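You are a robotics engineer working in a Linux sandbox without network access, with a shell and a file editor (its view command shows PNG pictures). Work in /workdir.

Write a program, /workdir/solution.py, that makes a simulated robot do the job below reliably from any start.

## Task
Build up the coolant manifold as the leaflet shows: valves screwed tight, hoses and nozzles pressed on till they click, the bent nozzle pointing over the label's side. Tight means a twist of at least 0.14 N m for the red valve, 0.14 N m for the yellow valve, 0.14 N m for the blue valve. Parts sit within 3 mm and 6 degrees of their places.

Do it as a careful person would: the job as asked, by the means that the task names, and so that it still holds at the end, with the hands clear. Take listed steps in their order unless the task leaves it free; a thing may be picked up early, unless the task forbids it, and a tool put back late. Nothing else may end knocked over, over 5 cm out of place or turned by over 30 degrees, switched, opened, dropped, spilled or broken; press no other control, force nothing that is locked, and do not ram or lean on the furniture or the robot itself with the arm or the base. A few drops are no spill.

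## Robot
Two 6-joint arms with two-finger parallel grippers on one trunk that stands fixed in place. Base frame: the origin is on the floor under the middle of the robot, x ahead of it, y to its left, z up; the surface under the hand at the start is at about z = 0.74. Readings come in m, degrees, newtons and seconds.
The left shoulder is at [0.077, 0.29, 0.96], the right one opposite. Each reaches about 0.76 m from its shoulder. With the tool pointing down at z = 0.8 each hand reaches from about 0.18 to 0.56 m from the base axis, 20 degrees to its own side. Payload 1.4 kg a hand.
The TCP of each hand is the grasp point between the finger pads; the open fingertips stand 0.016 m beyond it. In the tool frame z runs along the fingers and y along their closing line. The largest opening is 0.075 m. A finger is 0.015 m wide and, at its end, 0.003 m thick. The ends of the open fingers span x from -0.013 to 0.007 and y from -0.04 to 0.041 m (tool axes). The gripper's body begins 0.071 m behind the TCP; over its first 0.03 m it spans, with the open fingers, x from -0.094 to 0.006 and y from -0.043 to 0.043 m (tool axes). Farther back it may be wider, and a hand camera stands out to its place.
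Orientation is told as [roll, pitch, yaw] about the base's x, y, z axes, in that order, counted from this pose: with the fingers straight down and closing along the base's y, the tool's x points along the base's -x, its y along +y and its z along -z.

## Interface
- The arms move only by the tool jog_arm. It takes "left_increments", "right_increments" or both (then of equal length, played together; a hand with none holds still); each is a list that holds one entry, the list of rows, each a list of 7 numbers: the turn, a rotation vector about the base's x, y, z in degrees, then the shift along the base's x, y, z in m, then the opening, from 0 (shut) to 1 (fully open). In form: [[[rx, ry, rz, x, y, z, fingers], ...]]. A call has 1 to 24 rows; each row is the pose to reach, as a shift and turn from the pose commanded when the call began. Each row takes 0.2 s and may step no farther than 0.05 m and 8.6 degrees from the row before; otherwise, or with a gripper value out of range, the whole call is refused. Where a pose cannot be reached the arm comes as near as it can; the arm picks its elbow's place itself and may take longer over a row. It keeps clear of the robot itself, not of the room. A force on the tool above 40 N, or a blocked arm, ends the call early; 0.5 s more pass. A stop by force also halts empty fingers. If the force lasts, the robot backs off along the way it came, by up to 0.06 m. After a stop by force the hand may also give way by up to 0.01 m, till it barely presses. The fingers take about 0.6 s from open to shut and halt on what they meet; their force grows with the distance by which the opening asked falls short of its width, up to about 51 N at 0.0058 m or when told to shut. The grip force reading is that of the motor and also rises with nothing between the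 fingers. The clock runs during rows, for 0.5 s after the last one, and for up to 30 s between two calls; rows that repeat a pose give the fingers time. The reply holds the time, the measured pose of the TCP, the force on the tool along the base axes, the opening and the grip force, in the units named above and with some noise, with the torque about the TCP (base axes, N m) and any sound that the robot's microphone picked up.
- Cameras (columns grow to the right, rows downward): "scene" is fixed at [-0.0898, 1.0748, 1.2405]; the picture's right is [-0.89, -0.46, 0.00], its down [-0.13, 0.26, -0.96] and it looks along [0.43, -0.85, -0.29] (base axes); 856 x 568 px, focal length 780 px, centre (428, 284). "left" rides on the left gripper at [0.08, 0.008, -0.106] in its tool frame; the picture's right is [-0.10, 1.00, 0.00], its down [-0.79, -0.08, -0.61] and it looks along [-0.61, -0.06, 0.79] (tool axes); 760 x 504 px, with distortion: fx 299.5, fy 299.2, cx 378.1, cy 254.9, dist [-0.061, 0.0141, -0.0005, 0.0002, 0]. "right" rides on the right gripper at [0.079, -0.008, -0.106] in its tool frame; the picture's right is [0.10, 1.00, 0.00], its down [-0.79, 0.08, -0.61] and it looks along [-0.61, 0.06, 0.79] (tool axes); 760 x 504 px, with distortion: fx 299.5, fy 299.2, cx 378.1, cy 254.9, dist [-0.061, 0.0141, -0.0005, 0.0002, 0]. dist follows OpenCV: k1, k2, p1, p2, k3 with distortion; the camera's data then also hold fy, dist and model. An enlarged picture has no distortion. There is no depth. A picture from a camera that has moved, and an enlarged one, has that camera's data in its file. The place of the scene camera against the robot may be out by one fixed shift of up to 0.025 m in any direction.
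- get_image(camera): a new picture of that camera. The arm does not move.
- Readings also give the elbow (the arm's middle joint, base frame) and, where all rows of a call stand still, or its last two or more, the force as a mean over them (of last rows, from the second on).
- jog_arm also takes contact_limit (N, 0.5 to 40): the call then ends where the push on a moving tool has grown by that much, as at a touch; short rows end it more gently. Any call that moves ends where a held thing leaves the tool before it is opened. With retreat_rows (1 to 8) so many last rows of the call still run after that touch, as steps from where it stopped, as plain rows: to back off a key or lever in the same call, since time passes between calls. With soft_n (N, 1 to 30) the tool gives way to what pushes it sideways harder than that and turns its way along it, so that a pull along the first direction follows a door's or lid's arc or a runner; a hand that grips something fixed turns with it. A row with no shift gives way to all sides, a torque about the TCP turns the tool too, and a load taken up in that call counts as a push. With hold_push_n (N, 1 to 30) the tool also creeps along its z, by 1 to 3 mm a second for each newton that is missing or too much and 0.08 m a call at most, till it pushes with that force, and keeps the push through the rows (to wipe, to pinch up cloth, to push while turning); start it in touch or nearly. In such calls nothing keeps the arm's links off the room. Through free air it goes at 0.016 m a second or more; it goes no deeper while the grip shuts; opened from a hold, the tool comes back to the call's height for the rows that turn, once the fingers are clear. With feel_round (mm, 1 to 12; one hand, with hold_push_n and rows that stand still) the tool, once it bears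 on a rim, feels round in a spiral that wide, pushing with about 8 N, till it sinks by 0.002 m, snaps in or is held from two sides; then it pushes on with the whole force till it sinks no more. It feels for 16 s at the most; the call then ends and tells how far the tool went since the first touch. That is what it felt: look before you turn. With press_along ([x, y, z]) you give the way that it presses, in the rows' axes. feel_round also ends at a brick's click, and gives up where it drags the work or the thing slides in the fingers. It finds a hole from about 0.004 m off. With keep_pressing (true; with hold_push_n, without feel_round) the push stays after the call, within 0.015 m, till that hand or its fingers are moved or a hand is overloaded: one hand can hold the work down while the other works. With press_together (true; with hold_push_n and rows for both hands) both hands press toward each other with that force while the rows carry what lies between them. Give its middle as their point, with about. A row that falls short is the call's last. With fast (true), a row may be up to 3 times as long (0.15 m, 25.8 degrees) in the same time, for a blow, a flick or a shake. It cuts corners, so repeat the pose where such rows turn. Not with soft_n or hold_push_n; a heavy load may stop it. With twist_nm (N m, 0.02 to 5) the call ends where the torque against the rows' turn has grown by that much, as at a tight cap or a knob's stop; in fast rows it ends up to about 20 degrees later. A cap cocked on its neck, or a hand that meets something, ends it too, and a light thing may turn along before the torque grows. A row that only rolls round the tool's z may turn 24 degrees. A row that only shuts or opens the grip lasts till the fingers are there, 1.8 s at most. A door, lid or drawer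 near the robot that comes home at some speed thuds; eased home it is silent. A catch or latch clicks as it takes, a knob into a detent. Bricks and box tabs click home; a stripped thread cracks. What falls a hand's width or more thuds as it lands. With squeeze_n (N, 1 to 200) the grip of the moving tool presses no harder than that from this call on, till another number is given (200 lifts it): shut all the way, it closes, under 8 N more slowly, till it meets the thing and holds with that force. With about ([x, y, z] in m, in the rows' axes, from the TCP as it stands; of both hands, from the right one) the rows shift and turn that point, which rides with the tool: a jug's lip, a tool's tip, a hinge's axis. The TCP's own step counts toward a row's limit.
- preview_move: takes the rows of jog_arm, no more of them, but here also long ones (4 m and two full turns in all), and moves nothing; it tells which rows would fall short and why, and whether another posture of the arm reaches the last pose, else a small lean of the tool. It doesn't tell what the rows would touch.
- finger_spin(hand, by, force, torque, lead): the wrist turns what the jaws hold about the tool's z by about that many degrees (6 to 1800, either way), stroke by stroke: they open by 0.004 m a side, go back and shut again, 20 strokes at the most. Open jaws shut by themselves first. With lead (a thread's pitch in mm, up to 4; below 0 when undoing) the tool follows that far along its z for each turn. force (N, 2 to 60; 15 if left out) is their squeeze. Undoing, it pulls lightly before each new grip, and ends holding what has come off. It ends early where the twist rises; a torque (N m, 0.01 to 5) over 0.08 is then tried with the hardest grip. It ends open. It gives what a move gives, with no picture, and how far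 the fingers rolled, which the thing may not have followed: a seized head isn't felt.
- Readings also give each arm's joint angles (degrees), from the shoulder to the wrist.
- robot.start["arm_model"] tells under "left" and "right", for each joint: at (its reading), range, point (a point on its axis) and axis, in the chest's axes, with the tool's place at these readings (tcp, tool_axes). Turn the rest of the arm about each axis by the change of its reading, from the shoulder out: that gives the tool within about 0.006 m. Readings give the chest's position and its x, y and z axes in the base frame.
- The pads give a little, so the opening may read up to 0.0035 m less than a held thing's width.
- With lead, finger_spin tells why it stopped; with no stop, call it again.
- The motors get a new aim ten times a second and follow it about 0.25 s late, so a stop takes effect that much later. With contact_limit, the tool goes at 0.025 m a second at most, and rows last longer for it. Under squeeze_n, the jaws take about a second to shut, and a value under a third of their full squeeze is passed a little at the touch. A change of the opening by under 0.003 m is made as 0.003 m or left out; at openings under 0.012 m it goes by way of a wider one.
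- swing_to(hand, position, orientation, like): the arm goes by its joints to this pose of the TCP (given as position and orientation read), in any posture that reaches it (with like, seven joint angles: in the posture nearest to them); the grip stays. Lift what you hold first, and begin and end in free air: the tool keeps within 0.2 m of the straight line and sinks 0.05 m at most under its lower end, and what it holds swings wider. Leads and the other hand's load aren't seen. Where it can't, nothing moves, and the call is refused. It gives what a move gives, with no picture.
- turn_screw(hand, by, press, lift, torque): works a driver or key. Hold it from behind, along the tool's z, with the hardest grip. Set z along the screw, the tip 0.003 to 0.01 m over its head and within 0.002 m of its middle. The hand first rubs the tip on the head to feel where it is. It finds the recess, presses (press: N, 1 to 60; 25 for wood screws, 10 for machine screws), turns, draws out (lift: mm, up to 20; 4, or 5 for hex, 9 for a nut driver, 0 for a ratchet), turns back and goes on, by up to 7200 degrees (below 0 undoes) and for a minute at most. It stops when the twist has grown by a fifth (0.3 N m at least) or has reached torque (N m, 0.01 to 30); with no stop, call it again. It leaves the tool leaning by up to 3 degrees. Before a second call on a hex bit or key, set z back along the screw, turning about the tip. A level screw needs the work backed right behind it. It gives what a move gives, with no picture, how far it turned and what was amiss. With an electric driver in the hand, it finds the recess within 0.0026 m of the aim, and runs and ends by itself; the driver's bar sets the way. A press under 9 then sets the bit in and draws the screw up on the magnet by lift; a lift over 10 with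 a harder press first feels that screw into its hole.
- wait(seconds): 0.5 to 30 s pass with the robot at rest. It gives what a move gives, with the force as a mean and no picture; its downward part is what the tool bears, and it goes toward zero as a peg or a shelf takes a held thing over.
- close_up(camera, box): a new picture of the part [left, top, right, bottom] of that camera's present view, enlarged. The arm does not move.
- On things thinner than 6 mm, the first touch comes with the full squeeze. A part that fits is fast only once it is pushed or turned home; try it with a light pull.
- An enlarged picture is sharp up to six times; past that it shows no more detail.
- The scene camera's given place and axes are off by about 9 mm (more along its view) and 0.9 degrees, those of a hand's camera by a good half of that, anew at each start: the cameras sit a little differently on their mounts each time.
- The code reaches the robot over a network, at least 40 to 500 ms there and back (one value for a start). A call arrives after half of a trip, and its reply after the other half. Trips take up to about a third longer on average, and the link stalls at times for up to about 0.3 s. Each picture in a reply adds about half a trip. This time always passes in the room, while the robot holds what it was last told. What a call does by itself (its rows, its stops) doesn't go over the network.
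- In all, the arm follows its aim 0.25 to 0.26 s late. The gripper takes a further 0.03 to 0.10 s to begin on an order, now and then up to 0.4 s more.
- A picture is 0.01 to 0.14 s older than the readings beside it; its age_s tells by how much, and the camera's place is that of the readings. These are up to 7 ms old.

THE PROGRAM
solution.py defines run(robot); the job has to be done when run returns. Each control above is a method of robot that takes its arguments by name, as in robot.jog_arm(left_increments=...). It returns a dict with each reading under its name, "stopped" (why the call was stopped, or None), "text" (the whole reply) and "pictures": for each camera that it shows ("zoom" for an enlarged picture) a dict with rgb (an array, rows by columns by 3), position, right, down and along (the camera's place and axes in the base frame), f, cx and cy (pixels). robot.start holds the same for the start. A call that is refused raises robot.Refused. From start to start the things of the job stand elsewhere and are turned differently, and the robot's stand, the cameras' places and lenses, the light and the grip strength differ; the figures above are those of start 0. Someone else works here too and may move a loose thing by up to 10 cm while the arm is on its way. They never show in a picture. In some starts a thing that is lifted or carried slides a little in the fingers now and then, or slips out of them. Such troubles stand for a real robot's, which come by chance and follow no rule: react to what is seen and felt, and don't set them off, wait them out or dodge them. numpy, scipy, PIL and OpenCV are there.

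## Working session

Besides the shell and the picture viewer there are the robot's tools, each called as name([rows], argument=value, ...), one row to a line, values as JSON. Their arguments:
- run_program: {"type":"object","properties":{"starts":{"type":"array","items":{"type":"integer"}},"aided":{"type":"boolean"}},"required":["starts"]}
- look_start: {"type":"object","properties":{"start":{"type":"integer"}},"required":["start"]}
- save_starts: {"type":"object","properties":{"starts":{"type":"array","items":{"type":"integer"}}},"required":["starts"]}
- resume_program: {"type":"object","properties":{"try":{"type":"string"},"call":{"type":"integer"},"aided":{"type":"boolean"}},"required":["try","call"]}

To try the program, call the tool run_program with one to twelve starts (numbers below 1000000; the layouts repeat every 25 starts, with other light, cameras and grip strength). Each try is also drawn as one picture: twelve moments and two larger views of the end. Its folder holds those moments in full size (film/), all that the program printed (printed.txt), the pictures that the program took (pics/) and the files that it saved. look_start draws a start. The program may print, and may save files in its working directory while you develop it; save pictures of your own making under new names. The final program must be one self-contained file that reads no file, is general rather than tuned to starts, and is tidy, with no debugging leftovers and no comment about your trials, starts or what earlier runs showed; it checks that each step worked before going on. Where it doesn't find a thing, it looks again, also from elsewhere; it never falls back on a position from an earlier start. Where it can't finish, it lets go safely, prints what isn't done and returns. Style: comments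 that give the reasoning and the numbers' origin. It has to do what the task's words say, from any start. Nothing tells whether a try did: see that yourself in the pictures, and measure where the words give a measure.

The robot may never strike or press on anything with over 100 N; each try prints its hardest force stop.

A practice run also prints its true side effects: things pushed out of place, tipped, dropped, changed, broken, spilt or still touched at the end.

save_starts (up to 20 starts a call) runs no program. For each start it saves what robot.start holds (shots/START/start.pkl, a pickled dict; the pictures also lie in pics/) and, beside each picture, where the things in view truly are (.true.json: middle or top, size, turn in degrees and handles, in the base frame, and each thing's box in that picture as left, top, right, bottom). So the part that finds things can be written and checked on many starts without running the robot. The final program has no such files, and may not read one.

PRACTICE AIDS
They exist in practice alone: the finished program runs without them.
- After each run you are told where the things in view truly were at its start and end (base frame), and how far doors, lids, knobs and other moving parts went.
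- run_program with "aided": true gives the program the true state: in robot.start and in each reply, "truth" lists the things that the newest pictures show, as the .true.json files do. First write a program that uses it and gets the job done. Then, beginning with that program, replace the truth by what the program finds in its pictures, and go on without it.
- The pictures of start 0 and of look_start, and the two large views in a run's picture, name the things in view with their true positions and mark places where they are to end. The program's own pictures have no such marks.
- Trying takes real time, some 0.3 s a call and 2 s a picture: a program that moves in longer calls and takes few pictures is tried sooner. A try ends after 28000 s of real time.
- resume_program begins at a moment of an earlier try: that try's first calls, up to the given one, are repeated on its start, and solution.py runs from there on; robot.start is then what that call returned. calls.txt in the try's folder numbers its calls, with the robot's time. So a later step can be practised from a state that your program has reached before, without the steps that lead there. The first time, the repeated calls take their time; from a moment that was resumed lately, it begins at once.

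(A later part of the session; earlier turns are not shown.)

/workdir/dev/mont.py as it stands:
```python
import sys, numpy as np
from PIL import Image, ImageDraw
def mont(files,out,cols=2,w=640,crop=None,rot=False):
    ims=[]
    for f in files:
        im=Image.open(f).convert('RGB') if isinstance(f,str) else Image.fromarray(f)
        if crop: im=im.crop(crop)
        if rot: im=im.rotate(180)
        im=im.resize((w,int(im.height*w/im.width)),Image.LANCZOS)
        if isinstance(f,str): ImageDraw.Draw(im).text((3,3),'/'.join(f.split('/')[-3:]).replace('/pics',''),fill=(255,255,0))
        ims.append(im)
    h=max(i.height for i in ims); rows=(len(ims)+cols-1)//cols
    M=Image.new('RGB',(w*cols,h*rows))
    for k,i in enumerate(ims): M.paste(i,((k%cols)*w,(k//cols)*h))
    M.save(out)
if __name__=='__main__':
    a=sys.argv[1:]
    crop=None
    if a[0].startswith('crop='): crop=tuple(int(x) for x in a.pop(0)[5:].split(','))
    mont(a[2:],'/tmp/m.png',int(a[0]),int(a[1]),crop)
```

```bash
cat /tmp/dry.txt | cut -c1-420
```

```text
L0 ok cpu 21 sim 969 calls 416 lays 5 above 4 early [] risky [] trouble [] touch ['bent nozzle/advance.press_from_above 2', 'jet nozzle/advance.press -0', 'jet nozzle/advance.press -1', 'jet nozzle/advance.press 1', 'jet nozzle/put.go -0']
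L1 ok cpu 20 sim 961 calls 423 lays 5 above 4 early [] risky [] trouble [] touch ['jet nozzle/advance.press -2', 'jet nozzle/advance.press 0', 'jet nozzle/advance.press 1', 'jet nozzle/put.go 0', 'medium hose/pick.travel -7']
L2 ok cpu 21 sim 973 calls 424 lays 4 above 5 early ['medium hose'] risky [('yellow valve', np.float64(16.5))] trouble [] touch ['bent nozzle/advance.press_from_above 1', 'bent nozzle/press_from_above.let_stand -0', 'bent nozzle/press_from_above.press 1', 'bent nozzle/straddle.travel 0', 'jet nozzle/advance.press -1', 'jet nozzle/advance.press 0', 'jet nozzle/advance.press 1', 'jet nozzle/put.go 0']
L3 ok cpu 23 sim 991 calls 430 lays 5 above 5 early ['fan nozzle'] risky [] trouble [] touch ['bent nozzle/advance.press_from_above 1', 'bent nozzle/advance.press_from_above 2', 'bent nozzle/press_from_above.press 1', 'jet nozzle/advance.press -1', 'jet nozzle/advance.press 1', 'jet nozzle/put.go 1']
L4 ok cpu 24 sim 967 calls 417 lays 5 above 4 early [] risky [] trouble [] touch ['bent nozzle/straddle.travel 1', 'jet nozzle/advance.press -1', 'jet nozzle/advance.press 1', 'jet nozzle/put.go 1']
L5 ok cpu 67 sim 1005 calls 443 lays 7 above 4 early ['jet nozzle'] risky [('blue valve', np.float64(19.1))] trouble [] touch ['jet nozzle/advance.press -0', 'jet nozzle/advance.press -1', 'jet nozzle/advance.press 1', 'jet nozzle/put.go -0', 'short hose/pick.travel 1']
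L6 ok cpu 25 sim 1011 calls 438 lays 6 above 5 early ['bent nozzle'] risky [] trouble [] touch ['bent nozzle/advance.press_from_above -4', 'bent nozzle/press_from_above.let_stand -3', 'jet nozzle/advance.press -0', 'jet nozzle/advance.press -2', 'jet nozzle/advance.press 1', 'jet nozzle/put.go -0']
L7 ok cpu 28 sim 958 calls 423 lays 5 above 5 early ['jet nozzle'] risky [] trouble [] touch ['bent nozzle/press_from_above.let_stand -6', 'bent nozzle/straddle.withdraw -4', 'blue valve/move_aside.pick 0', 'fan nozzle/press_from_above.straddle -1', 'jet nozzle/advance.press -1', 'jet nozzle/advance.press 1', 'jet nozzle/advance.press 2', 'jet nozzle/put.go 1']
L8 ok cpu 26 sim 975 calls 422 lays 5 above 5 early ['fan nozzle'] risky [('medium hose', np.float64(19.6)), ('bent nozzle', np.float64(14.5))] trouble [] touch ['bent nozzle/advance.press_from_above 0', 'bent nozzle/put.go 2', 'bent nozzle/straddle.travel -4', 'fan nozzle/press_from_above.straddle 1', 'jet nozzle/advance.press -0', 'jet nozzle/advance.press 2', 'jet nozzle/put.go 2']
L9 ok cpu 20 sim 949 calls 419 lays 4 above 5 early ['fan nozzle'] risky [('yellow valve', np.float64(17.3))] trouble [] touch ['bent nozzle/advance.press_from_above 0', 'bent nozzle/advance.press_from_above 2', 'bent nozzle/press_from_above.press 2', 'bent nozzle/straddle.travel -2', 'blue valve/advance.pick 1', 'jet nozzle/advance.press -1', 'jet nozzle/advance.press 1', 'jet nozzle/put.go 1']
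L10 ok cpu 25 sim 1040 calls 452 lays 7 above 5 early [] risky [('jet nozzle', np.float64(12.9))] trouble [] touch ['bent nozzle/press_from_above.let_stand -4', 'jet nozzle/advance.press -0', 'jet nozzle/advance.press -1', 'jet nozzle/advance.press 1', 'jet nozzle/pick.travel 0', 'jet nozzle/put.go -0']
L11 ok cpu 19 sim 969 calls 419 lays 5 above 4 early [] risky [] trouble [] touch ['bent nozzle/advance.press_from_above 2', 'jet nozzle/advance.press -0', 'jet nozzle/advance.press 1', 'jet nozzle/put.go 1']
L12 ok cpu 30 sim 986 calls 424 lays 6 above 3 early [] risky [('blue valve', np.float64(13.7))] trouble [] touch ['bent nozzle/pick.travel 1', 'jet nozzle/advance.press -1', 'jet nozzle/advance.press 2', 'jet nozzle/put.go 2']
L13 ok cpu 29 sim 1039 calls 451 lays 8 above 4 early [] risky [] trouble [] touch ['jet nozzle/advance.press -0', 'jet nozzle/advance.press -1', 'jet nozzle/advance.press 1', 'jet nozzle/put.go -0']
L14 ok cpu 26 sim 1002 calls 433 lays 6 above 4 early [] risky [('red valve', np.float64(22.1)), ('yellow valve', np.float64(21.5)), ('short hose', np.float64(16.5)), ('fan nozzle', np.float64(14.2))] trouble [] touch ['fan nozzle/pick.travel -1', 'fan nozzle/pick.travel -3', 'jet nozzle/advance.press -0', 'jet nozzle/advance.press 0', 'jet nozzle/advance.press 1', 'jet nozzle/put.go 0']
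L15 ok cpu 22 sim 994 calls 428 lays 5 above 5 early [] risky [] trouble [] touch ['bent nozzle/press_from_above.let_stand -3', 'bent nozzle/straddle.withdraw -4', 'jet nozzle/advance.press -0', 'jet nozzle/advance.press 2', 'jet nozzle/put.go 2']
L16 ok cpu 20 sim 942 calls 416 lays 5 above 5 early [] risky [] trouble [] touch ['bent nozzle/advance.press_from_above -6', 'bent nozzle/press_from_above.let_stand -6', 'bent nozzle/straddle.withdraw 1', 'jet nozzle/advance.press 0', 'jet nozzle/advance.press 2', 'jet nozzle/pick.travel 0', 'jet nozzle/put.go 2']
L17 ok cpu 68 sim 985 calls 429 lays 6 above 4 early [] risky [] trouble [] touch ['bent nozzle/advance.press_from_above 2', 'jet nozzle/advance.press -0', 'jet nozzle/advance.press -1', 'jet nozzle/advance.press 1', 'jet nozzle/put.go -0']
L18 ok cpu 26 sim 970 calls 420 lays 5 above 4 early [] risky [('blue valve', np.float64(12.2))] trouble [] touch ['bent nozzle/advance.press_from_above 2', 'jet nozzle/advance.press -0', 'jet nozzle/advance.press -2', 'jet nozzle/advance.press 1', 'jet nozzle/put.go -0']
L19 the fan nozzle could not be fitted cpu 20 sim 819 calls 338 lays 5 above 0 early [] risky [] trouble ['no hand can get at the fan nozzle'] touch ['jet nozzle/advance.press -1']
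L20 ok cpu 22 sim 952 calls 407 lays 4 above 4 early [] risky [('short hose', np.float64(13.3)), ('bent nozzle', np.float64(12.5))] trouble [] touch ['bent nozzle/press_from_above.press 2', 'jet nozzle/advance.press -2', 'jet nozzle/advance.press 1', 'jet nozzle/advance.press 2', 'jet nozzle/put.go 1']
L21 ok cpu 26 sim 1043 calls 453 lays 7 above 5 early [] risky [] trouble [] touch ['bent nozzle/advance.press_from_above 2', 'bent nozzle/press_from_above.let_stand -2', 'jet nozzle/advance.press -0', 'jet nozzle/advance.press -1', 'jet nozzle/advance.press 1', 'jet nozzle/put.go -0', 'short hose/pick.travel 0', 'short hose/pick.travel 1']
L22 ok cpu 28 sim 997 calls 424 lays 5 above 5 early [] risky [] trouble [] touch ['bent nozzle/advance.press_from_above 1', 'jet nozzle/advance.press -1', 'jet nozzle/advance.press 1', 'jet nozzle/put.go 1']
L23 ok cpu 17 sim 918 calls 391 lays 2 above 5 early [] risky [('yellow valve', np.float64(17.2)), ('short hose', np.float64(12.4))] trouble [] touch ['bent nozzle/advance.press_from_above 2', 'jet nozzle/advance.press -1', 'jet nozzle/advance.press 1', 'jet nozzle/advance.press 2', 'jet nozzle/put.go 1', 'yellow valve/advance.pick -0', 'yellow valve/advance.pick 1']
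L24 ok cpu 19 sim 905 calls 388 lays 3 above 4 early [] risky [('red valve', np.float64(13.8))] trouble [] touch ['bent nozzle/advance.press_from_above 2', 'bent nozzle/press_from_above.press 1', 'jet nozzle/advance.press -1', 'jet nozzle/advance.press 0', 'jet nozzle/advance.press 1', 'jet nozzle/put.go 0']
```

```bash
cd /workdir; cut -c1-170 runs/042_start0/out.txt | sed -n '25,150p'
```

```text
[80 172s]   at 10 [ 0.29 -0.35 11.09] [-0.4 -0.2  0.8]  
[81 173s]   at 6 [ 1.76 -0.44  5.81] [ 3.7 -0.9 -1. ]  
[82 175s]   at 3 [ 1.83 -0.57  5.77] [1.5 0.2 1.5]  
[83 175s] held red valve 0.72 [-10.3  13.7  -0.   -0.3   1.   -0.4] gap 0.0207
[83 175s]   seat 0.86 [-0.6 -0.1 -1.5 -0.3 -0.4  0.2] [0.6 0.2 0.2]
[83 175s]   in? [ 1.81 -0.45  5.16]
[84 177s] screw red valve left 5.0 90.0 -130.0
[87 183s]   seat 0.98 [ 6.1  1.5  6.  -0.5  1.3 -0.6] [0.3 0.2 0.7]
[87 183s] gauge [0.8  0.77] [ 0.7 -0.2  3.8] tilt 1.3 turn -20.2
[91 189s]   seat 1.0 [ 0.6  0.8 -2.9  0.4 -0.6  0.8] [0.3 0.2 0.6]
[91 189s] gauge [0.76 0.77] [ 0.8 -0.3  3.7] tilt 1.3 turn -20.0
[94 203s]   stroke 30 0.04 -0.0 0.021 [1.9 0.6 0.3] 
[99 222s]   stroke 30 None 0.01 0.021 [ 2.7 -1.   0. ] 
[104 241s]   stroke 30 None 0.06 0.0211 [ 3.7 -1.6  1. ] 
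[109 260s]   stroke 30 None 0.02 0.0211 [ 2.6 -0.6  0.5] 
[112 266s]   seat 1.0 [ 1.3  0.4  2.5 -0.4  1.2 -0.6] [0.2 0.1 0.6]
[112 266s] gauge [0.83 0.8 ] [ 0.8 -0.2 -0.5] tilt 1.0 turn -20.1
[115 281s]   stroke 30 0.04 0.25 0.0211 [ 3.3 -2.3 -0.6] 
[118 287s]   seat 0.99 [ 0.9  0.6 -0.3  0.1 -0.1  0.1] [0.3 0.1 0.6]
[118 287s] gauge [0.79 0.79] [ 0.8 -0.2 -1.5] tilt 1.0 turn -20.1
[120 298s]   sweep stopped stopped in row 18 (left hand): the held thing left the tool; the commanded pose is now the measured one
[121 302s]   stroke 37 0.03 0.01 0.0 [ 2.7 -3.3  0.5] 
[124 308s]   seat 0.98 [ 0.1 -2.1  2.5  0.2 -0.1  0.1] [0.2 0.1 0.6]
[124 308s] gauge [0.73 0.8 ] [ 0.8 -0.2 -1.3] tilt 0.7 turn -20.3
[127 323s]   stroke 44 0.38 0.35 0.021 [ 3.9 -4.1  1.4] 
[129 326s] next yellow valve 2.9 0.5
[131 330s] sight yellow valve True [0.79 0.95 1.  ] [ 0.5  8.4 -4.6] tilt 96 z 748.4
[131 330s] pick yellow valve left cost 4.7 gap 0.036 slant -6 lean 60 q [ -8.  68.  66.  43. -37. 107.]
[134 336s]   down [1.8 0.5 2.3]  [-2.3  0.7  1.3]
[135 337s]   down [-0.3  0.5  0.2]  [-2.8  0.7  0.8]
[136 339s]   down [0.5 0.1 0.5]  [-2.6  0.3  0.2]
[137 341s]   shut 0.026 0.022 [ 0.6 -0.   0.6] [-2.5  0.9  1.9]
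[139 343s] held yellow valve 0.75 [-10.    0.1   0.    0.6   1.4   3. ] gap 0.026
[139 343s] put yellow valve [0.49] [340.]
[141 350s]   at 21 [-1.43  0.32 18.74] [-0.3  0.4  0.9]  
[142 350s] held yellow valve 0.78 [-13.7   6.8   0.    1.    1.2   0. ] gap 0.026
[142 350s]   seat 0.79 [-2.1 -0.9 -3.3  0.3 -0.7 -0.2] [0.3 0.1 0.1]
[144 354s]   at 13 [-0.44 -0.48 13.13] [-0.7 -0.1  0.5]  
[145 354s] held yellow valve 0.66 [-11.9   3.2  -0.    0.5   1.3  -0.1] gap 0.026
[145 354s]   seat 0.84 [ 0.2 -1.5 -1.  -0.2  0.4  0.3] [0.3 0.1 0.1]
[147 358s]   at 10 [-0.73  1.2   8.98] [0.7 1.  1.1]  
[149 362s]   at 10 [0.58 1.4  9.9 ] [0.  0.  0.2]  
[151 365s]   at 10 [ 0.69  0.03 10.85] [-0.9  0.2  0.4]  
[152 367s]   at 6 [ 0.38 -0.75  6.98] [-0.2  0.9  1.8]  
[153 368s]   at 3 [1.89 0.19 6.6 ] [-3.8  2.9  4.7]  
[154 370s]   nudged 2 [2.76 0.7  7.18] [ 1.6 -0.7  2.1] 
[155 372s]   nudged 5 [2.79 0.61 6.95] [ 1.4 -1.   3. ] 
[156 372s] held yellow valve 0.53 [-12.7  12.1   0.    0.3   0.9  -1.9] gap 0.0209
[156 372s]   seat 0.79 [-1.2 -2.   1.2  1.   0.6  0.2] [0.3 0.1 0.1]
[156 372s]   in? [ 1.79 -0.4   4.85]
[157 374s] screw yellow valve left 5.0 80.0 -140.0
[160 380s] gauge failed 0.21359223300970873 0.88973343
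[160 380s] TROUBLE the yellow valve no longer stands on its seat
[185 443s] TROUBLE the yellow valve is nowhere to be seen
[211 512s] TROUBLE the yellow valve is nowhere to be seen
[237 581s] TROUBLE the yellow valve is nowhere to be seen
[248 608s] found yellow valve [480.15  -1.72 755.25] [ 26.3  -74.12 -15.75] [  0.77   0.8  130.36]
[248 608s] next yellow valve None None
[249 615s] travel stopped stopped in row 13 (left hand): the force on the tool passed its limit at 50 N (the readings are from after the stop); the commanded pose is now 
[251 618s] doubt [0.68 0.85 0.97]
[251 618s] sight medium hose True [0.69 0.86 0.97] [-1.   3.7 -0.5] tilt 91 z 749.6
[251 618s] pick medium hose left cost 0.6 gap 0.036 slant 0 lean 135 q [-38.  39. 119. -22.  12.  13.]
[254 624s]   down [-3.  -3.6  1.3]  [ 1.2 -0.8 -0.6]
[255 625s]   down [-11.1   1.6  -7.5] stopped in row 5 (left hand): the force on the tool passed its limit at 40 N (the readings are from after the stop); the commanded p
[257 628s]   down [-3.9  0.6 -1. ]  [-3.8  2.7  6. ]
[258 630s]   shut 0.0211 0.022 [-1.6  0.4 -1. ] [-1.2  1.8  4.1]
[259 633s] lay medium hose [ 300.   -120.    751.36] heading -75 q [-55.  42. 113. -17.  14.  15.]
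[263 640s]   laid [ 1.2 -2.4  2.4] [-0.3  1.1  1.1]
[265 643s] next yellow valve None None
[268 654s] sight jet nozzle True [0.79 0.95 1.  ] [-1.   4.8 -2.6] tilt 105 z 745.1
[268 654s] pick jet nozzle right cost 1.0 gap 0.036 slant 0 lean 140 q [35. 56. 74. 15.  2.  2.]
[271 660s]   down [-2.8 -2.9  1.4]  [-0.6 -0.4  0.5]
[272 662s]   down [-10.5  -7.7 -13. ]  [-4.  -1.6  6.1]
[274 666s]   down [-9.9 -8.2 -4.7]  [-4.1 -0.4  4.5]
[275 667s]   shut 0.0 0.022 [-11.8  -4.2  -4.8] [-3.6 -2.4  4.6]
[277 671s] TROUBLE the fingers missed the jet nozzle
[277 671s] next yellow valve None None
[279 674s] doubt [-0.26  0.05  1.  ]
[279 674s] sight jet nozzle True [0.78 0.93 1.  ] [ 2.4 25.6  0.8] tilt 105 z 745.9
[281 678s] doubt [-1.    0.    0.99]
[281 678s] sight jet nozzle False [-1.    0.    0.99] [-25.8  -4.2  -0. ] tilt 105 z 745.8
[281 678s] TROUBLE the jet nozzle is not where it was
[281 678s] next yellow valve None None
[283 685s] sight bent nozzle True [0.83 1.   1.  ] [ 9.5  1.4 -1.6] tilt 99 z 747.2
[283 685s] pick bent nozzle right cost 2.8 gap 0.036 slant -12 lean 100 q [ 31.  65.  52.  51.  -0. -86.]
[286 691s]   down [-1.6 -1.1 -0.3]  [-2.4 -2.3  0.7]
[287 693s]   down [-0.3 -1.2  1.4]  [-0.6  0.2 -0.1]
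[289 696s]   down [7.9 5.6 8.9]  [-1.5 -0.2  0.1]
[290 698s]   shut 0.0 0.022 [16.1  8.  14.8] [-1.3 -0.3  0.8]
[292 701s] TROUBLE the fingers missed the bent nozzle
[292 701s] next yellow valve None None
[295 713s] doubt [0.68 0.87 1.  ]
[295 713s] sight bent nozzle True [0.68 0.88 1.  ] [ 1.6  5.4 -3.2] tilt 100 z 743.9
[295 713s] pick bent nozzle left cost 1.0 gap 0.036 slant 0 lean 55 q [-28.  70.  55.  16.  24.  27.]
[298 719s]   down [14.1 -7.2 26.8]  [ 1.  -0.2  0.2]
[299 721s]   down [12.  -5.6 25. ]  [ 1.1 -0.9  0. ]
[301 725s]   down [11.  -6.3 24.5]  [0.9 0.3 0.2]
[302 727s]   shut 0.0 0.022 [11.8 -6.8 24.8] [ 1.3 -0.6  0.6]
[304 730s] TROUBLE the fingers missed the bent nozzle
[304 730s] next yellow valve None None
[306 733s] sight bent nozzle True [0.76 0.9  1.  ] [ 0.7 -0.9  2.7] tilt 101 z 746.7
[306 733s] pick bent nozzle left cost 0.7 gap 0.036 slant 0 lean 55 q [-28.  70.  56.  14.  25.  27.]
[309 740s]   down [ 9.3 -4.5 21.6]  [ 3.2 -1.2 -1.2]
[310 742s]   down [ 8.7 -4.1 23.5]  [ 3.4 -2.1  0.4]
[312 746s]   down [ 8.4 -3.2  3.3]  [-3.7  1.5  0.8]
[313 748s]   shut 0.0232 0.022 [ 8.5 -3.1  3. ] [-1.5  0.7  1. ]
[314 750s] lay bent nozzle [ 420.   -200.    750.58] heading 120 q [-54.  67.  60.   7.  -0.   8.]
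[318 759s]   laid [ 6.7 -8.1 19.2] [ 0.1 -0.7  0. ]
[320 762s] next yellow valve None None
[320 762s] TROUBLE no hand can get at the yellow valve
[320 762s] next yellow valve None None
[320 762s] TROUBLE no hand can get at the yellow valve
[320 762s] next yellow valve None None
[320 762s] TROUBLE no hand can get at the yellow valve
[320 762s] next yellow valve None None
[320 762s] TROUBLE no hand can get at the yellow valve
[320 762s] next yellow valve None None
[320 762s] TROUBLE no hand can get at the yellow valve
[320 762s] next yellow valve None None
[320 762s] TROUBLE no hand can get at the yellow valve
[320 762s] next yellow valve None None
[320 762s] TROUBLE no hand can get at the yellow valve
[320 762s] next yellow valve None None
[320 762s] TROUBLE no hand can get at the yellow valve
[321 776s] Traceback (most recent call last):
  File "solution.py", line 2020, in run
```

```bash
cd /workdir/runs/042_start0; ls | tr '\n' ' ' | cut -c1-2500; rm -f /tmp/m.png; python3 /workdir/dev/mont.py 3 660 v087_gauge.jpg v139_held.jpg v145_held.jpg v156_held.jpg v160_gauge.jpg ../042_start3/v*_gauge.jpg 2>&1 | tail -3
```

```text
calls.txt ck_047.pkl ck_063.pkl ck_084.pkl ck_129.pkl ck_157.pkl ck_160.pkl ck_185.pkl ck_211.pkl ck_237.pkl ck_248.pkl ck_265.pkl ck_277.pkl ck_281.pkl ck_292.pkl ck_304.pkl ck_320.pkl d050_sight.pkl d065_sight.pkl d072_held.pkl d076_held.pkl d076_seat.pkl d078_held.pkl d078_seat.pkl d083_held.pkl d083_seat.pkl d087_gauge.pkl d087_seat.pkl d091_gauge.pkl d091_seat.pkl d112_gauge.pkl d112_seat.pkl d118_gauge.pkl d118_seat.pkl d124_gauge.pkl d124_seat.pkl d131_sight.pkl d139_held.pkl d142_held.pkl d142_seat.pkl d145_held.pkl d145_seat.pkl d156_held.pkl d156_seat.pkl d160_gauge.pkl d162_search.pkl d164_search.pkl d166_search.pkl d168_search.pkl d170_search.pkl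 d172_search.pkl d175_search.pkl d177_search.pkl d179_search.pkl d181_search.pkl d183_search.pkl d185_search.pkl d188_search.pkl d190_search.pkl d192_search.pkl d194_search.pkl d196_search.pkl d198_search.pkl d201_search.pkl d203_search.pkl d205_search.pkl d207_search.pkl d209_search.pkl d211_search.pkl d214_search.pkl d216_search.pkl d218_search.pkl d220_search.pkl d222_search.pkl d224_search.pkl d227_search.pkl d229_search.pkl d231_search.pkl d233_search.pkl d235_search.pkl d237_search.pkl d240_search.pkl d242_search.pkl d244_search.pkl d246_search.pkl d248_search.pkl d251_sight.pkl d268_sight.pkl d279_sight.pkl d281_sight.pkl d283_sight.pkl d295_sight.pkl d306_sight.pkl film film.png out.txt pics printed.txt replies.txt solution.py v050_sight.jpg v065_sight.jpg v072_held.jpg v076_held.jpg v076_seat.jpg v078_held.jpg v078_seat.jpg v083_held.jpg v083_seat.jpg v087_gauge.jpg v087_seat.jpg v091_gauge.jpg v091_seat.jpg v112_gauge.jpg v112_seat.jpg v118_gauge.jpg v118_seat.jpg v124_gauge.jpg v124_seat.jpg v131_sight.jpg v139_held.jpg v142_held.jpg v142_seat.jpg v145_held.jpg v145_seat.jpg v156_held.jpg v156_seat.jpg v160_gauge.jpg v162_search.jpg v164_search.jpg v166_search.jpg v168_search.jpg v170_search.jpg v172_search.jpg v175_search.jpg v177_search.jpg v179_search.jpg v181_search.jpg v183_search.jpg v185_search.jpg v188_search.jpg v190_search.jpg v192_search.jpg v194_search.jpg v196_search.jpg v198_search.jpg v201_search.jpg v203_search.jpg v205_search.jpg v207_search.jpg v209_search.jpg v211_search.jpg v214_search.jpg v216_search.jpg v218_search.jpg v220_search.jpg v222_search.jpg v224_search.jpg v227_search.jpg v229_search.jpg v231_search.jpg v233_search.jpg v235_search.jpg v237_search.jpg v240_search.jpg v242_search.jpg v244_search.jpg v246_search.jpg v248_search.jpg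 v251_sight.jpg v268_sight.jpg v2
```

```bash
cd /workdir/dev; cat vis.py
```

```text
from kin import *
#BEGIN
def ramp(x, zero, one):
    return np.clip((x - zero) / (one - zero), 0.0, 1.0)


def chroma(rgb):
    logs = np.log(rgb + 4.0)
    return logs[..., 0] - logs[..., 1], logs[..., 2] - logs[..., 1]


def likeness(rgb, colour, cast):
    u, v = chroma(rgb)
    u, v = u - cast[0], v - cast[1]
    hue, strength = np.degrees(np.arctan2(v, u)), np.hypot(u, v)
    green = -(0.86 * u + 0.51 * v)
    if colour == 'red':
        return ramp(hue, -40, -28) * ramp(hue, 30, 15) * ramp(strength, 0.2, 0.5)
    if colour == 'yellow':
        return ramp(hue, -115, -100) * ramp(hue, -58, -68) * ramp(strength, 0.35, 0.7)
    if colour == 'brass':
        return ramp(hue, -115, -100) * ramp(hue, -40, -52) * ramp(strength, 0.35, 0.7)
    if colour == 'blue':
        return ramp(hue, 85, 105) * ramp(hue, 170, 150) * ramp(strength, 0.15, 0.35)
    if colour == 'wood':
        return ramp(hue, -76, -68) * ramp(hue, -28, -38) * ramp(strength, 0.15, 0.3) * ramp(strength, 1.3, 1.0)
    if colour == 'bench':
        return ramp(green, 0.09, 0.16) * ramp(np.abs(0.51 * u - 0.86 * v), 0.22, 0.12)
    if colour == 'grey':
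        return ramp(green, 0.18, 0.10) * ramp(strength, 0.28, 0.16)
    return np.ones_like(u)


def colour_cast(rgb):
    smooth = cv2.blur(rgb.astype(np.float32), (3, 3))[::2, ::2]
    u, v = chroma(smooth)
    green = (u < -0.08) & (u > -0.45) & (v < -0.03) & (v > -0.4) & (smooth[..., 1] > 70)
    return np.array([np.median(u[green]) + 0.2, np.median(v[green]) + 0.12])


class Picture:
    def __init__(self, data, cast):
        self.rgb = data['rgb'].astype(np.float32)
        self.smooth = cv2.GaussianBlur(self.rgb, (0, 0), 0.7)
        self.size = np.array(self.rgb.shape[1::-1])
        self.f = np.array([data['f'], data.get('fy', data['f'])])
        self.centre = np.array([data['cx'], data['cy']]) - 0.5
        self.dist = data.get('dist')
        self.cast = cast
        self.maps = {}

    def project(self, P):
        xy = P[..., :2] / np.maximum(P[..., 2:], 0.005)
        if self.dist is not None:
            k1, k2, p1, p2, _ = self.dist
            x, y = xy[..., 0], xy[..., 1]
            r2 = np.minimum(x * x + y * y, 3.0)
            s = 1 + k1 * r2 + k2 * r2 * r2
            xy = np.stack([x * s + 2 * p1 * x * y + p2 * (r2 + 2 * x * x),
                           y * s + 2 * p2 * x * y + p1 * (r2 + 2 * y * y)], -1)
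        return xy * self.f + self.centre

    def ray(self, uv):
        uv = np.asarray(uv, float)
        xy = (uv - self.centre) / self.f
        for _ in range(6):
            P = np.concatenate([xy, np.ones_like(xy[..., :1])], -1)
            xy = xy + (uv - self.project(P)) / self.f
        return P

    def inside(self, uv, border=0):
        return ((uv >= border) & (uv <= self.size - 1 - border)).all(-1)

    def map(self, colour):
        if colour not in self.maps:
            self.maps[colour] = likeness(self.smooth, colour, self.cast).astype(np.float32)
        return self.maps[colour]


def sample(image, uv):
    uv = uv.astype(np.float32)
    return cv2.remap(image, uv[..., 0], uv[..., 1], cv2.INTER_LINEAR, borderMode=cv2.BORDER_REPLICATE)


def lathe(profile_mm, n=32):
    a = np.arange(n) * 2 * np.pi / n
    z, r = np.array(profile_mm, float).T / 1000
    r = r[:, None] * (1 + (1 - np.cos(np.pi / n)) * 2 / 3)
    return np.stack(np.broadcast_arrays(r * np.cos(a), r * np.sin(a), z[:, None]), -1).reshape(-1, 3)


def block(x, y, z):
    return np.array([[a, b, c] for a in x for b in y for c in z], float) / 1000


def placed(body, T):
    return [(apply(T, points), colour) for points, colour in body]


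def draw(mask, uv, value=1):
    hull = cv2.convexHull(np.clip(uv, -4000, 4000).astype(np.float32))
    cv2.fillConvexPoly(mask, np.round(hull * 8).astype(np.int32), value, shift=3)


def silhouette(picture, body, X):
    mask = np.zeros(picture.rgb.shape[:2], np.uint8)
    for points, _ in body:
        P = apply(X, points)
        P = P[P[:, 2] > 0.01]
        if len(P) > 3:
            draw(mask, picture.project(P))
    return mask


def outline(picture, body, X, hidden=None, count=260):
    rims = []
    mask = silhouette(picture, [piece for piece in body if piece[1] != 'metal'], X)
    for points, colour in body:
        P = apply(X, points)
        if colour is None or P[:, 2].min() < 0.02:
            continue
        order = cv2.convexHull((P[:, :2] / P[:, 2:]).astype(np.float32), returnPoints=False).ravel()
        ring = points[np.append(order, order[0])]
        run = np.append(0, np.cumsum(np.linalg.norm(np.diff(picture.project(apply(X, ring)), axis=0), axis=1)))
        rims.append((ring, run, colour))
    spacing = max(2.0, min(8.0, sum(run[-1] for _, run, _ in rims) / count))
    found = [np.zeros((0, 3)), np.zeros((0, 2)), np.zeros(0, 'U6')]
    for ring, run, colour in rims:
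        at = np.arange(0.5 * spacing, run[-1], spacing)[:, None] + [0, -1, 1]
        P = np.stack([np.interp(at, run, ring[:, k], period=run[-1]) for k in range(3)], -1)
        uv = picture.project(apply(X, P.reshape(-1, 3))).reshape(-1, 3, 2)
        along = unit(uv[:, 2] - uv[:, 1] + 1e-9)
        normal = np.stack([along[:, 1], -along[:, 0]], -1)
        keep = picture.inside(uv[:, 0], 4)
        x, y = np.clip(np.round(uv[:, 0] + 2.2 * normal), 0, picture.size - 1).astype(int).T
        keep &= mask[y, x] == 0
        if hidden is not None:
            keep &= hidden[y, x] == 0
        found = [np.concatenate(pair) for pair in zip(found, (P[keep, 0], normal[keep], np.full(keep.sum(), colour, 'U6')))]
    return found


def find_edges(picture, uv, normal, colours, reach, per_mm):
    deep = int(np.clip(2 * per_mm, 3, 20))
    steps = np.arange(-reach - deep - 1, reach + deep + 2)
    line = uv[:, None] + steps[:, None] * normal[:, None]
    along = normal[:, None, ::-1] * [1, -1]
    rgb = sum(sample(picture.smooth, line + k * along) for k in (-1, 0, 1)) / 3
    root = np.sqrt(rgb + 10)
    slope = np.linalg.norm(np.roll(root, -1, 1) - np.roll(root, 1, 1), axis=2)
    same = np.zeros(line.shape[:2])
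    for colour in set(colours):
        same[colours == colour] = likeness(rgb[colours == colour], colour, picture.cast)

    def at(values, offset):
        return values[:, deep + 1 + offset:][:, :2 * reach + 1]

    def most(values, offsets):
        return np.maximum.reduce([at(values, k) for k in offsets])

    before, here, after = at(slope, -1), at(slope, 0), at(slope, 1)
    sharp = np.maximum(here - np.minimum(at(slope, -3), at(slope, 3)), 0)
    coloured = (np.minimum(here / 1.2, 1 + here / 20) * (0.03 + most(same, (-3, -2)))
                * (1 - 0.93 * at(same, 3)))
    plain = (np.minimum(sharp / 0.5, 1 + sharp / 20) * (0.25 + 0.75 * most(same, range(-deep, -1)))
             * (1 - 0.5 * at(same, 3)))
    if deep > 5:
        plain *= 1 - 0.6 * ramp(most(slope, range(4, deep * 2 // 3 + 1)), 0.3, 0.7)
    score = np.where(np.isin(colours, ('grey', 'metal'))[:, None], plain, coloured)
    score *= (here >= before) & (here >= after) & (here > 0.2)
    offsets = np.arange(-reach, reach + 1)
    score *= np.exp(-0.75 * (offsets / reach) ** 2)
    best = score.argmax(1)
    rows = np.arange(len(best))
    a, b, c = before[rows, best], here[rows, best], after[rows, best]
    shift = offsets[best] + np.clip(0.5 * (a - c) / np.minimum(a - 2 * b + c, -1e-6), -0.5, 0.5)
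    return shift, np.minimum(score[rows, best] * 2.5, 1.0)


def nudge(X, step):
    return X @ pose(Rotation.from_rotvec(step[:3]).as_matrix(), step[3:])


def departure(X0, X):
    D = inv(X0) @ X
    return np.r_[Rotation.from_matrix(D[:3, :3]).as_rotvec(), D[:3, 3]]


def edge_terms(picture, body, X, hidden, reach):
    points, normal, colours = outline(picture, body, X, hidden)
    if not len(points):
        return np.zeros((0, 6)), np.zeros(0), np.zeros(0)
    uv = picture.project(apply(X, points))
    per_mm = picture.f[0] / np.median(apply(X, points)[:, 2]) / 1000
    shift, weight = find_edges(picture, uv, normal, colours, reach, per_mm)
    motions = [np.cross(axis, points) for axis in np.eye(3)] + list(np.eye(3))
    J = np.stack([((picture.project(apply(X, points + 1e-6 * m)) - uv) * normal).sum(1) / 1e-6 for m in motions], 1)
    return J, shift, weight


def fit(views, body, X, spread, reaches=(12, 8, 5, 3, 3, 3), X0=None):
    X0 = X if X0 is None else X0
    prior = inv(spread)
    for reach in reaches:
        J, shift, weight = (np.concatenate(t) for t in zip(*[edge_terms(p, body, X, h, reach) for p, h in views]))
        step, off = np.zeros(6), departure(X0, X)
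        for scale in (reach, reach / 2, max(reach / 4, 0.7), max(reach / 6, 0.6)):
            w = weight / (1 + ((shift - J @ step) / scale) ** 2) ** 2 / max(2.0, reach / 2) ** 2
            H = (J.T * w) @ J + prior
            step = np.linalg.solve(H, (J.T * w) @ shift - prior @ off)
        X = nudge(X, step)
    good = (np.abs(shift - J @ step) < 1.3) & (weight > 0.3)
    return X, inv(H), good.sum() / max(len(good), 20)
#END
def camera_pose(p):
    R=np.array([p['right'],p['down'],p['along']]).T; u,_,v=np.linalg.svd(R)
    return pose(u@v,p['position'])
def overlay(picture,body,X,hidden=None,img=None,reach=3):
    img=picture.rgb.astype('u1').copy() if img is None else img
    P,n,c=outline(picture,body,X,hidden)
    if not len(P): return img
    uv=picture.project(apply(X,P)); s,w=find_edges(picture,uv,n,c,reach,picture.f[0]/np.median(apply(X,P)[:,2])/1000)
    for a,b,ww in zip(uv,s,w): cv2.circle(img,tuple(np.round(a*8).astype(int)),10,(0,255,255) if abs(b)<1.3 and ww>.3 else (255,0,255),-1,shift=3)
    return img
```

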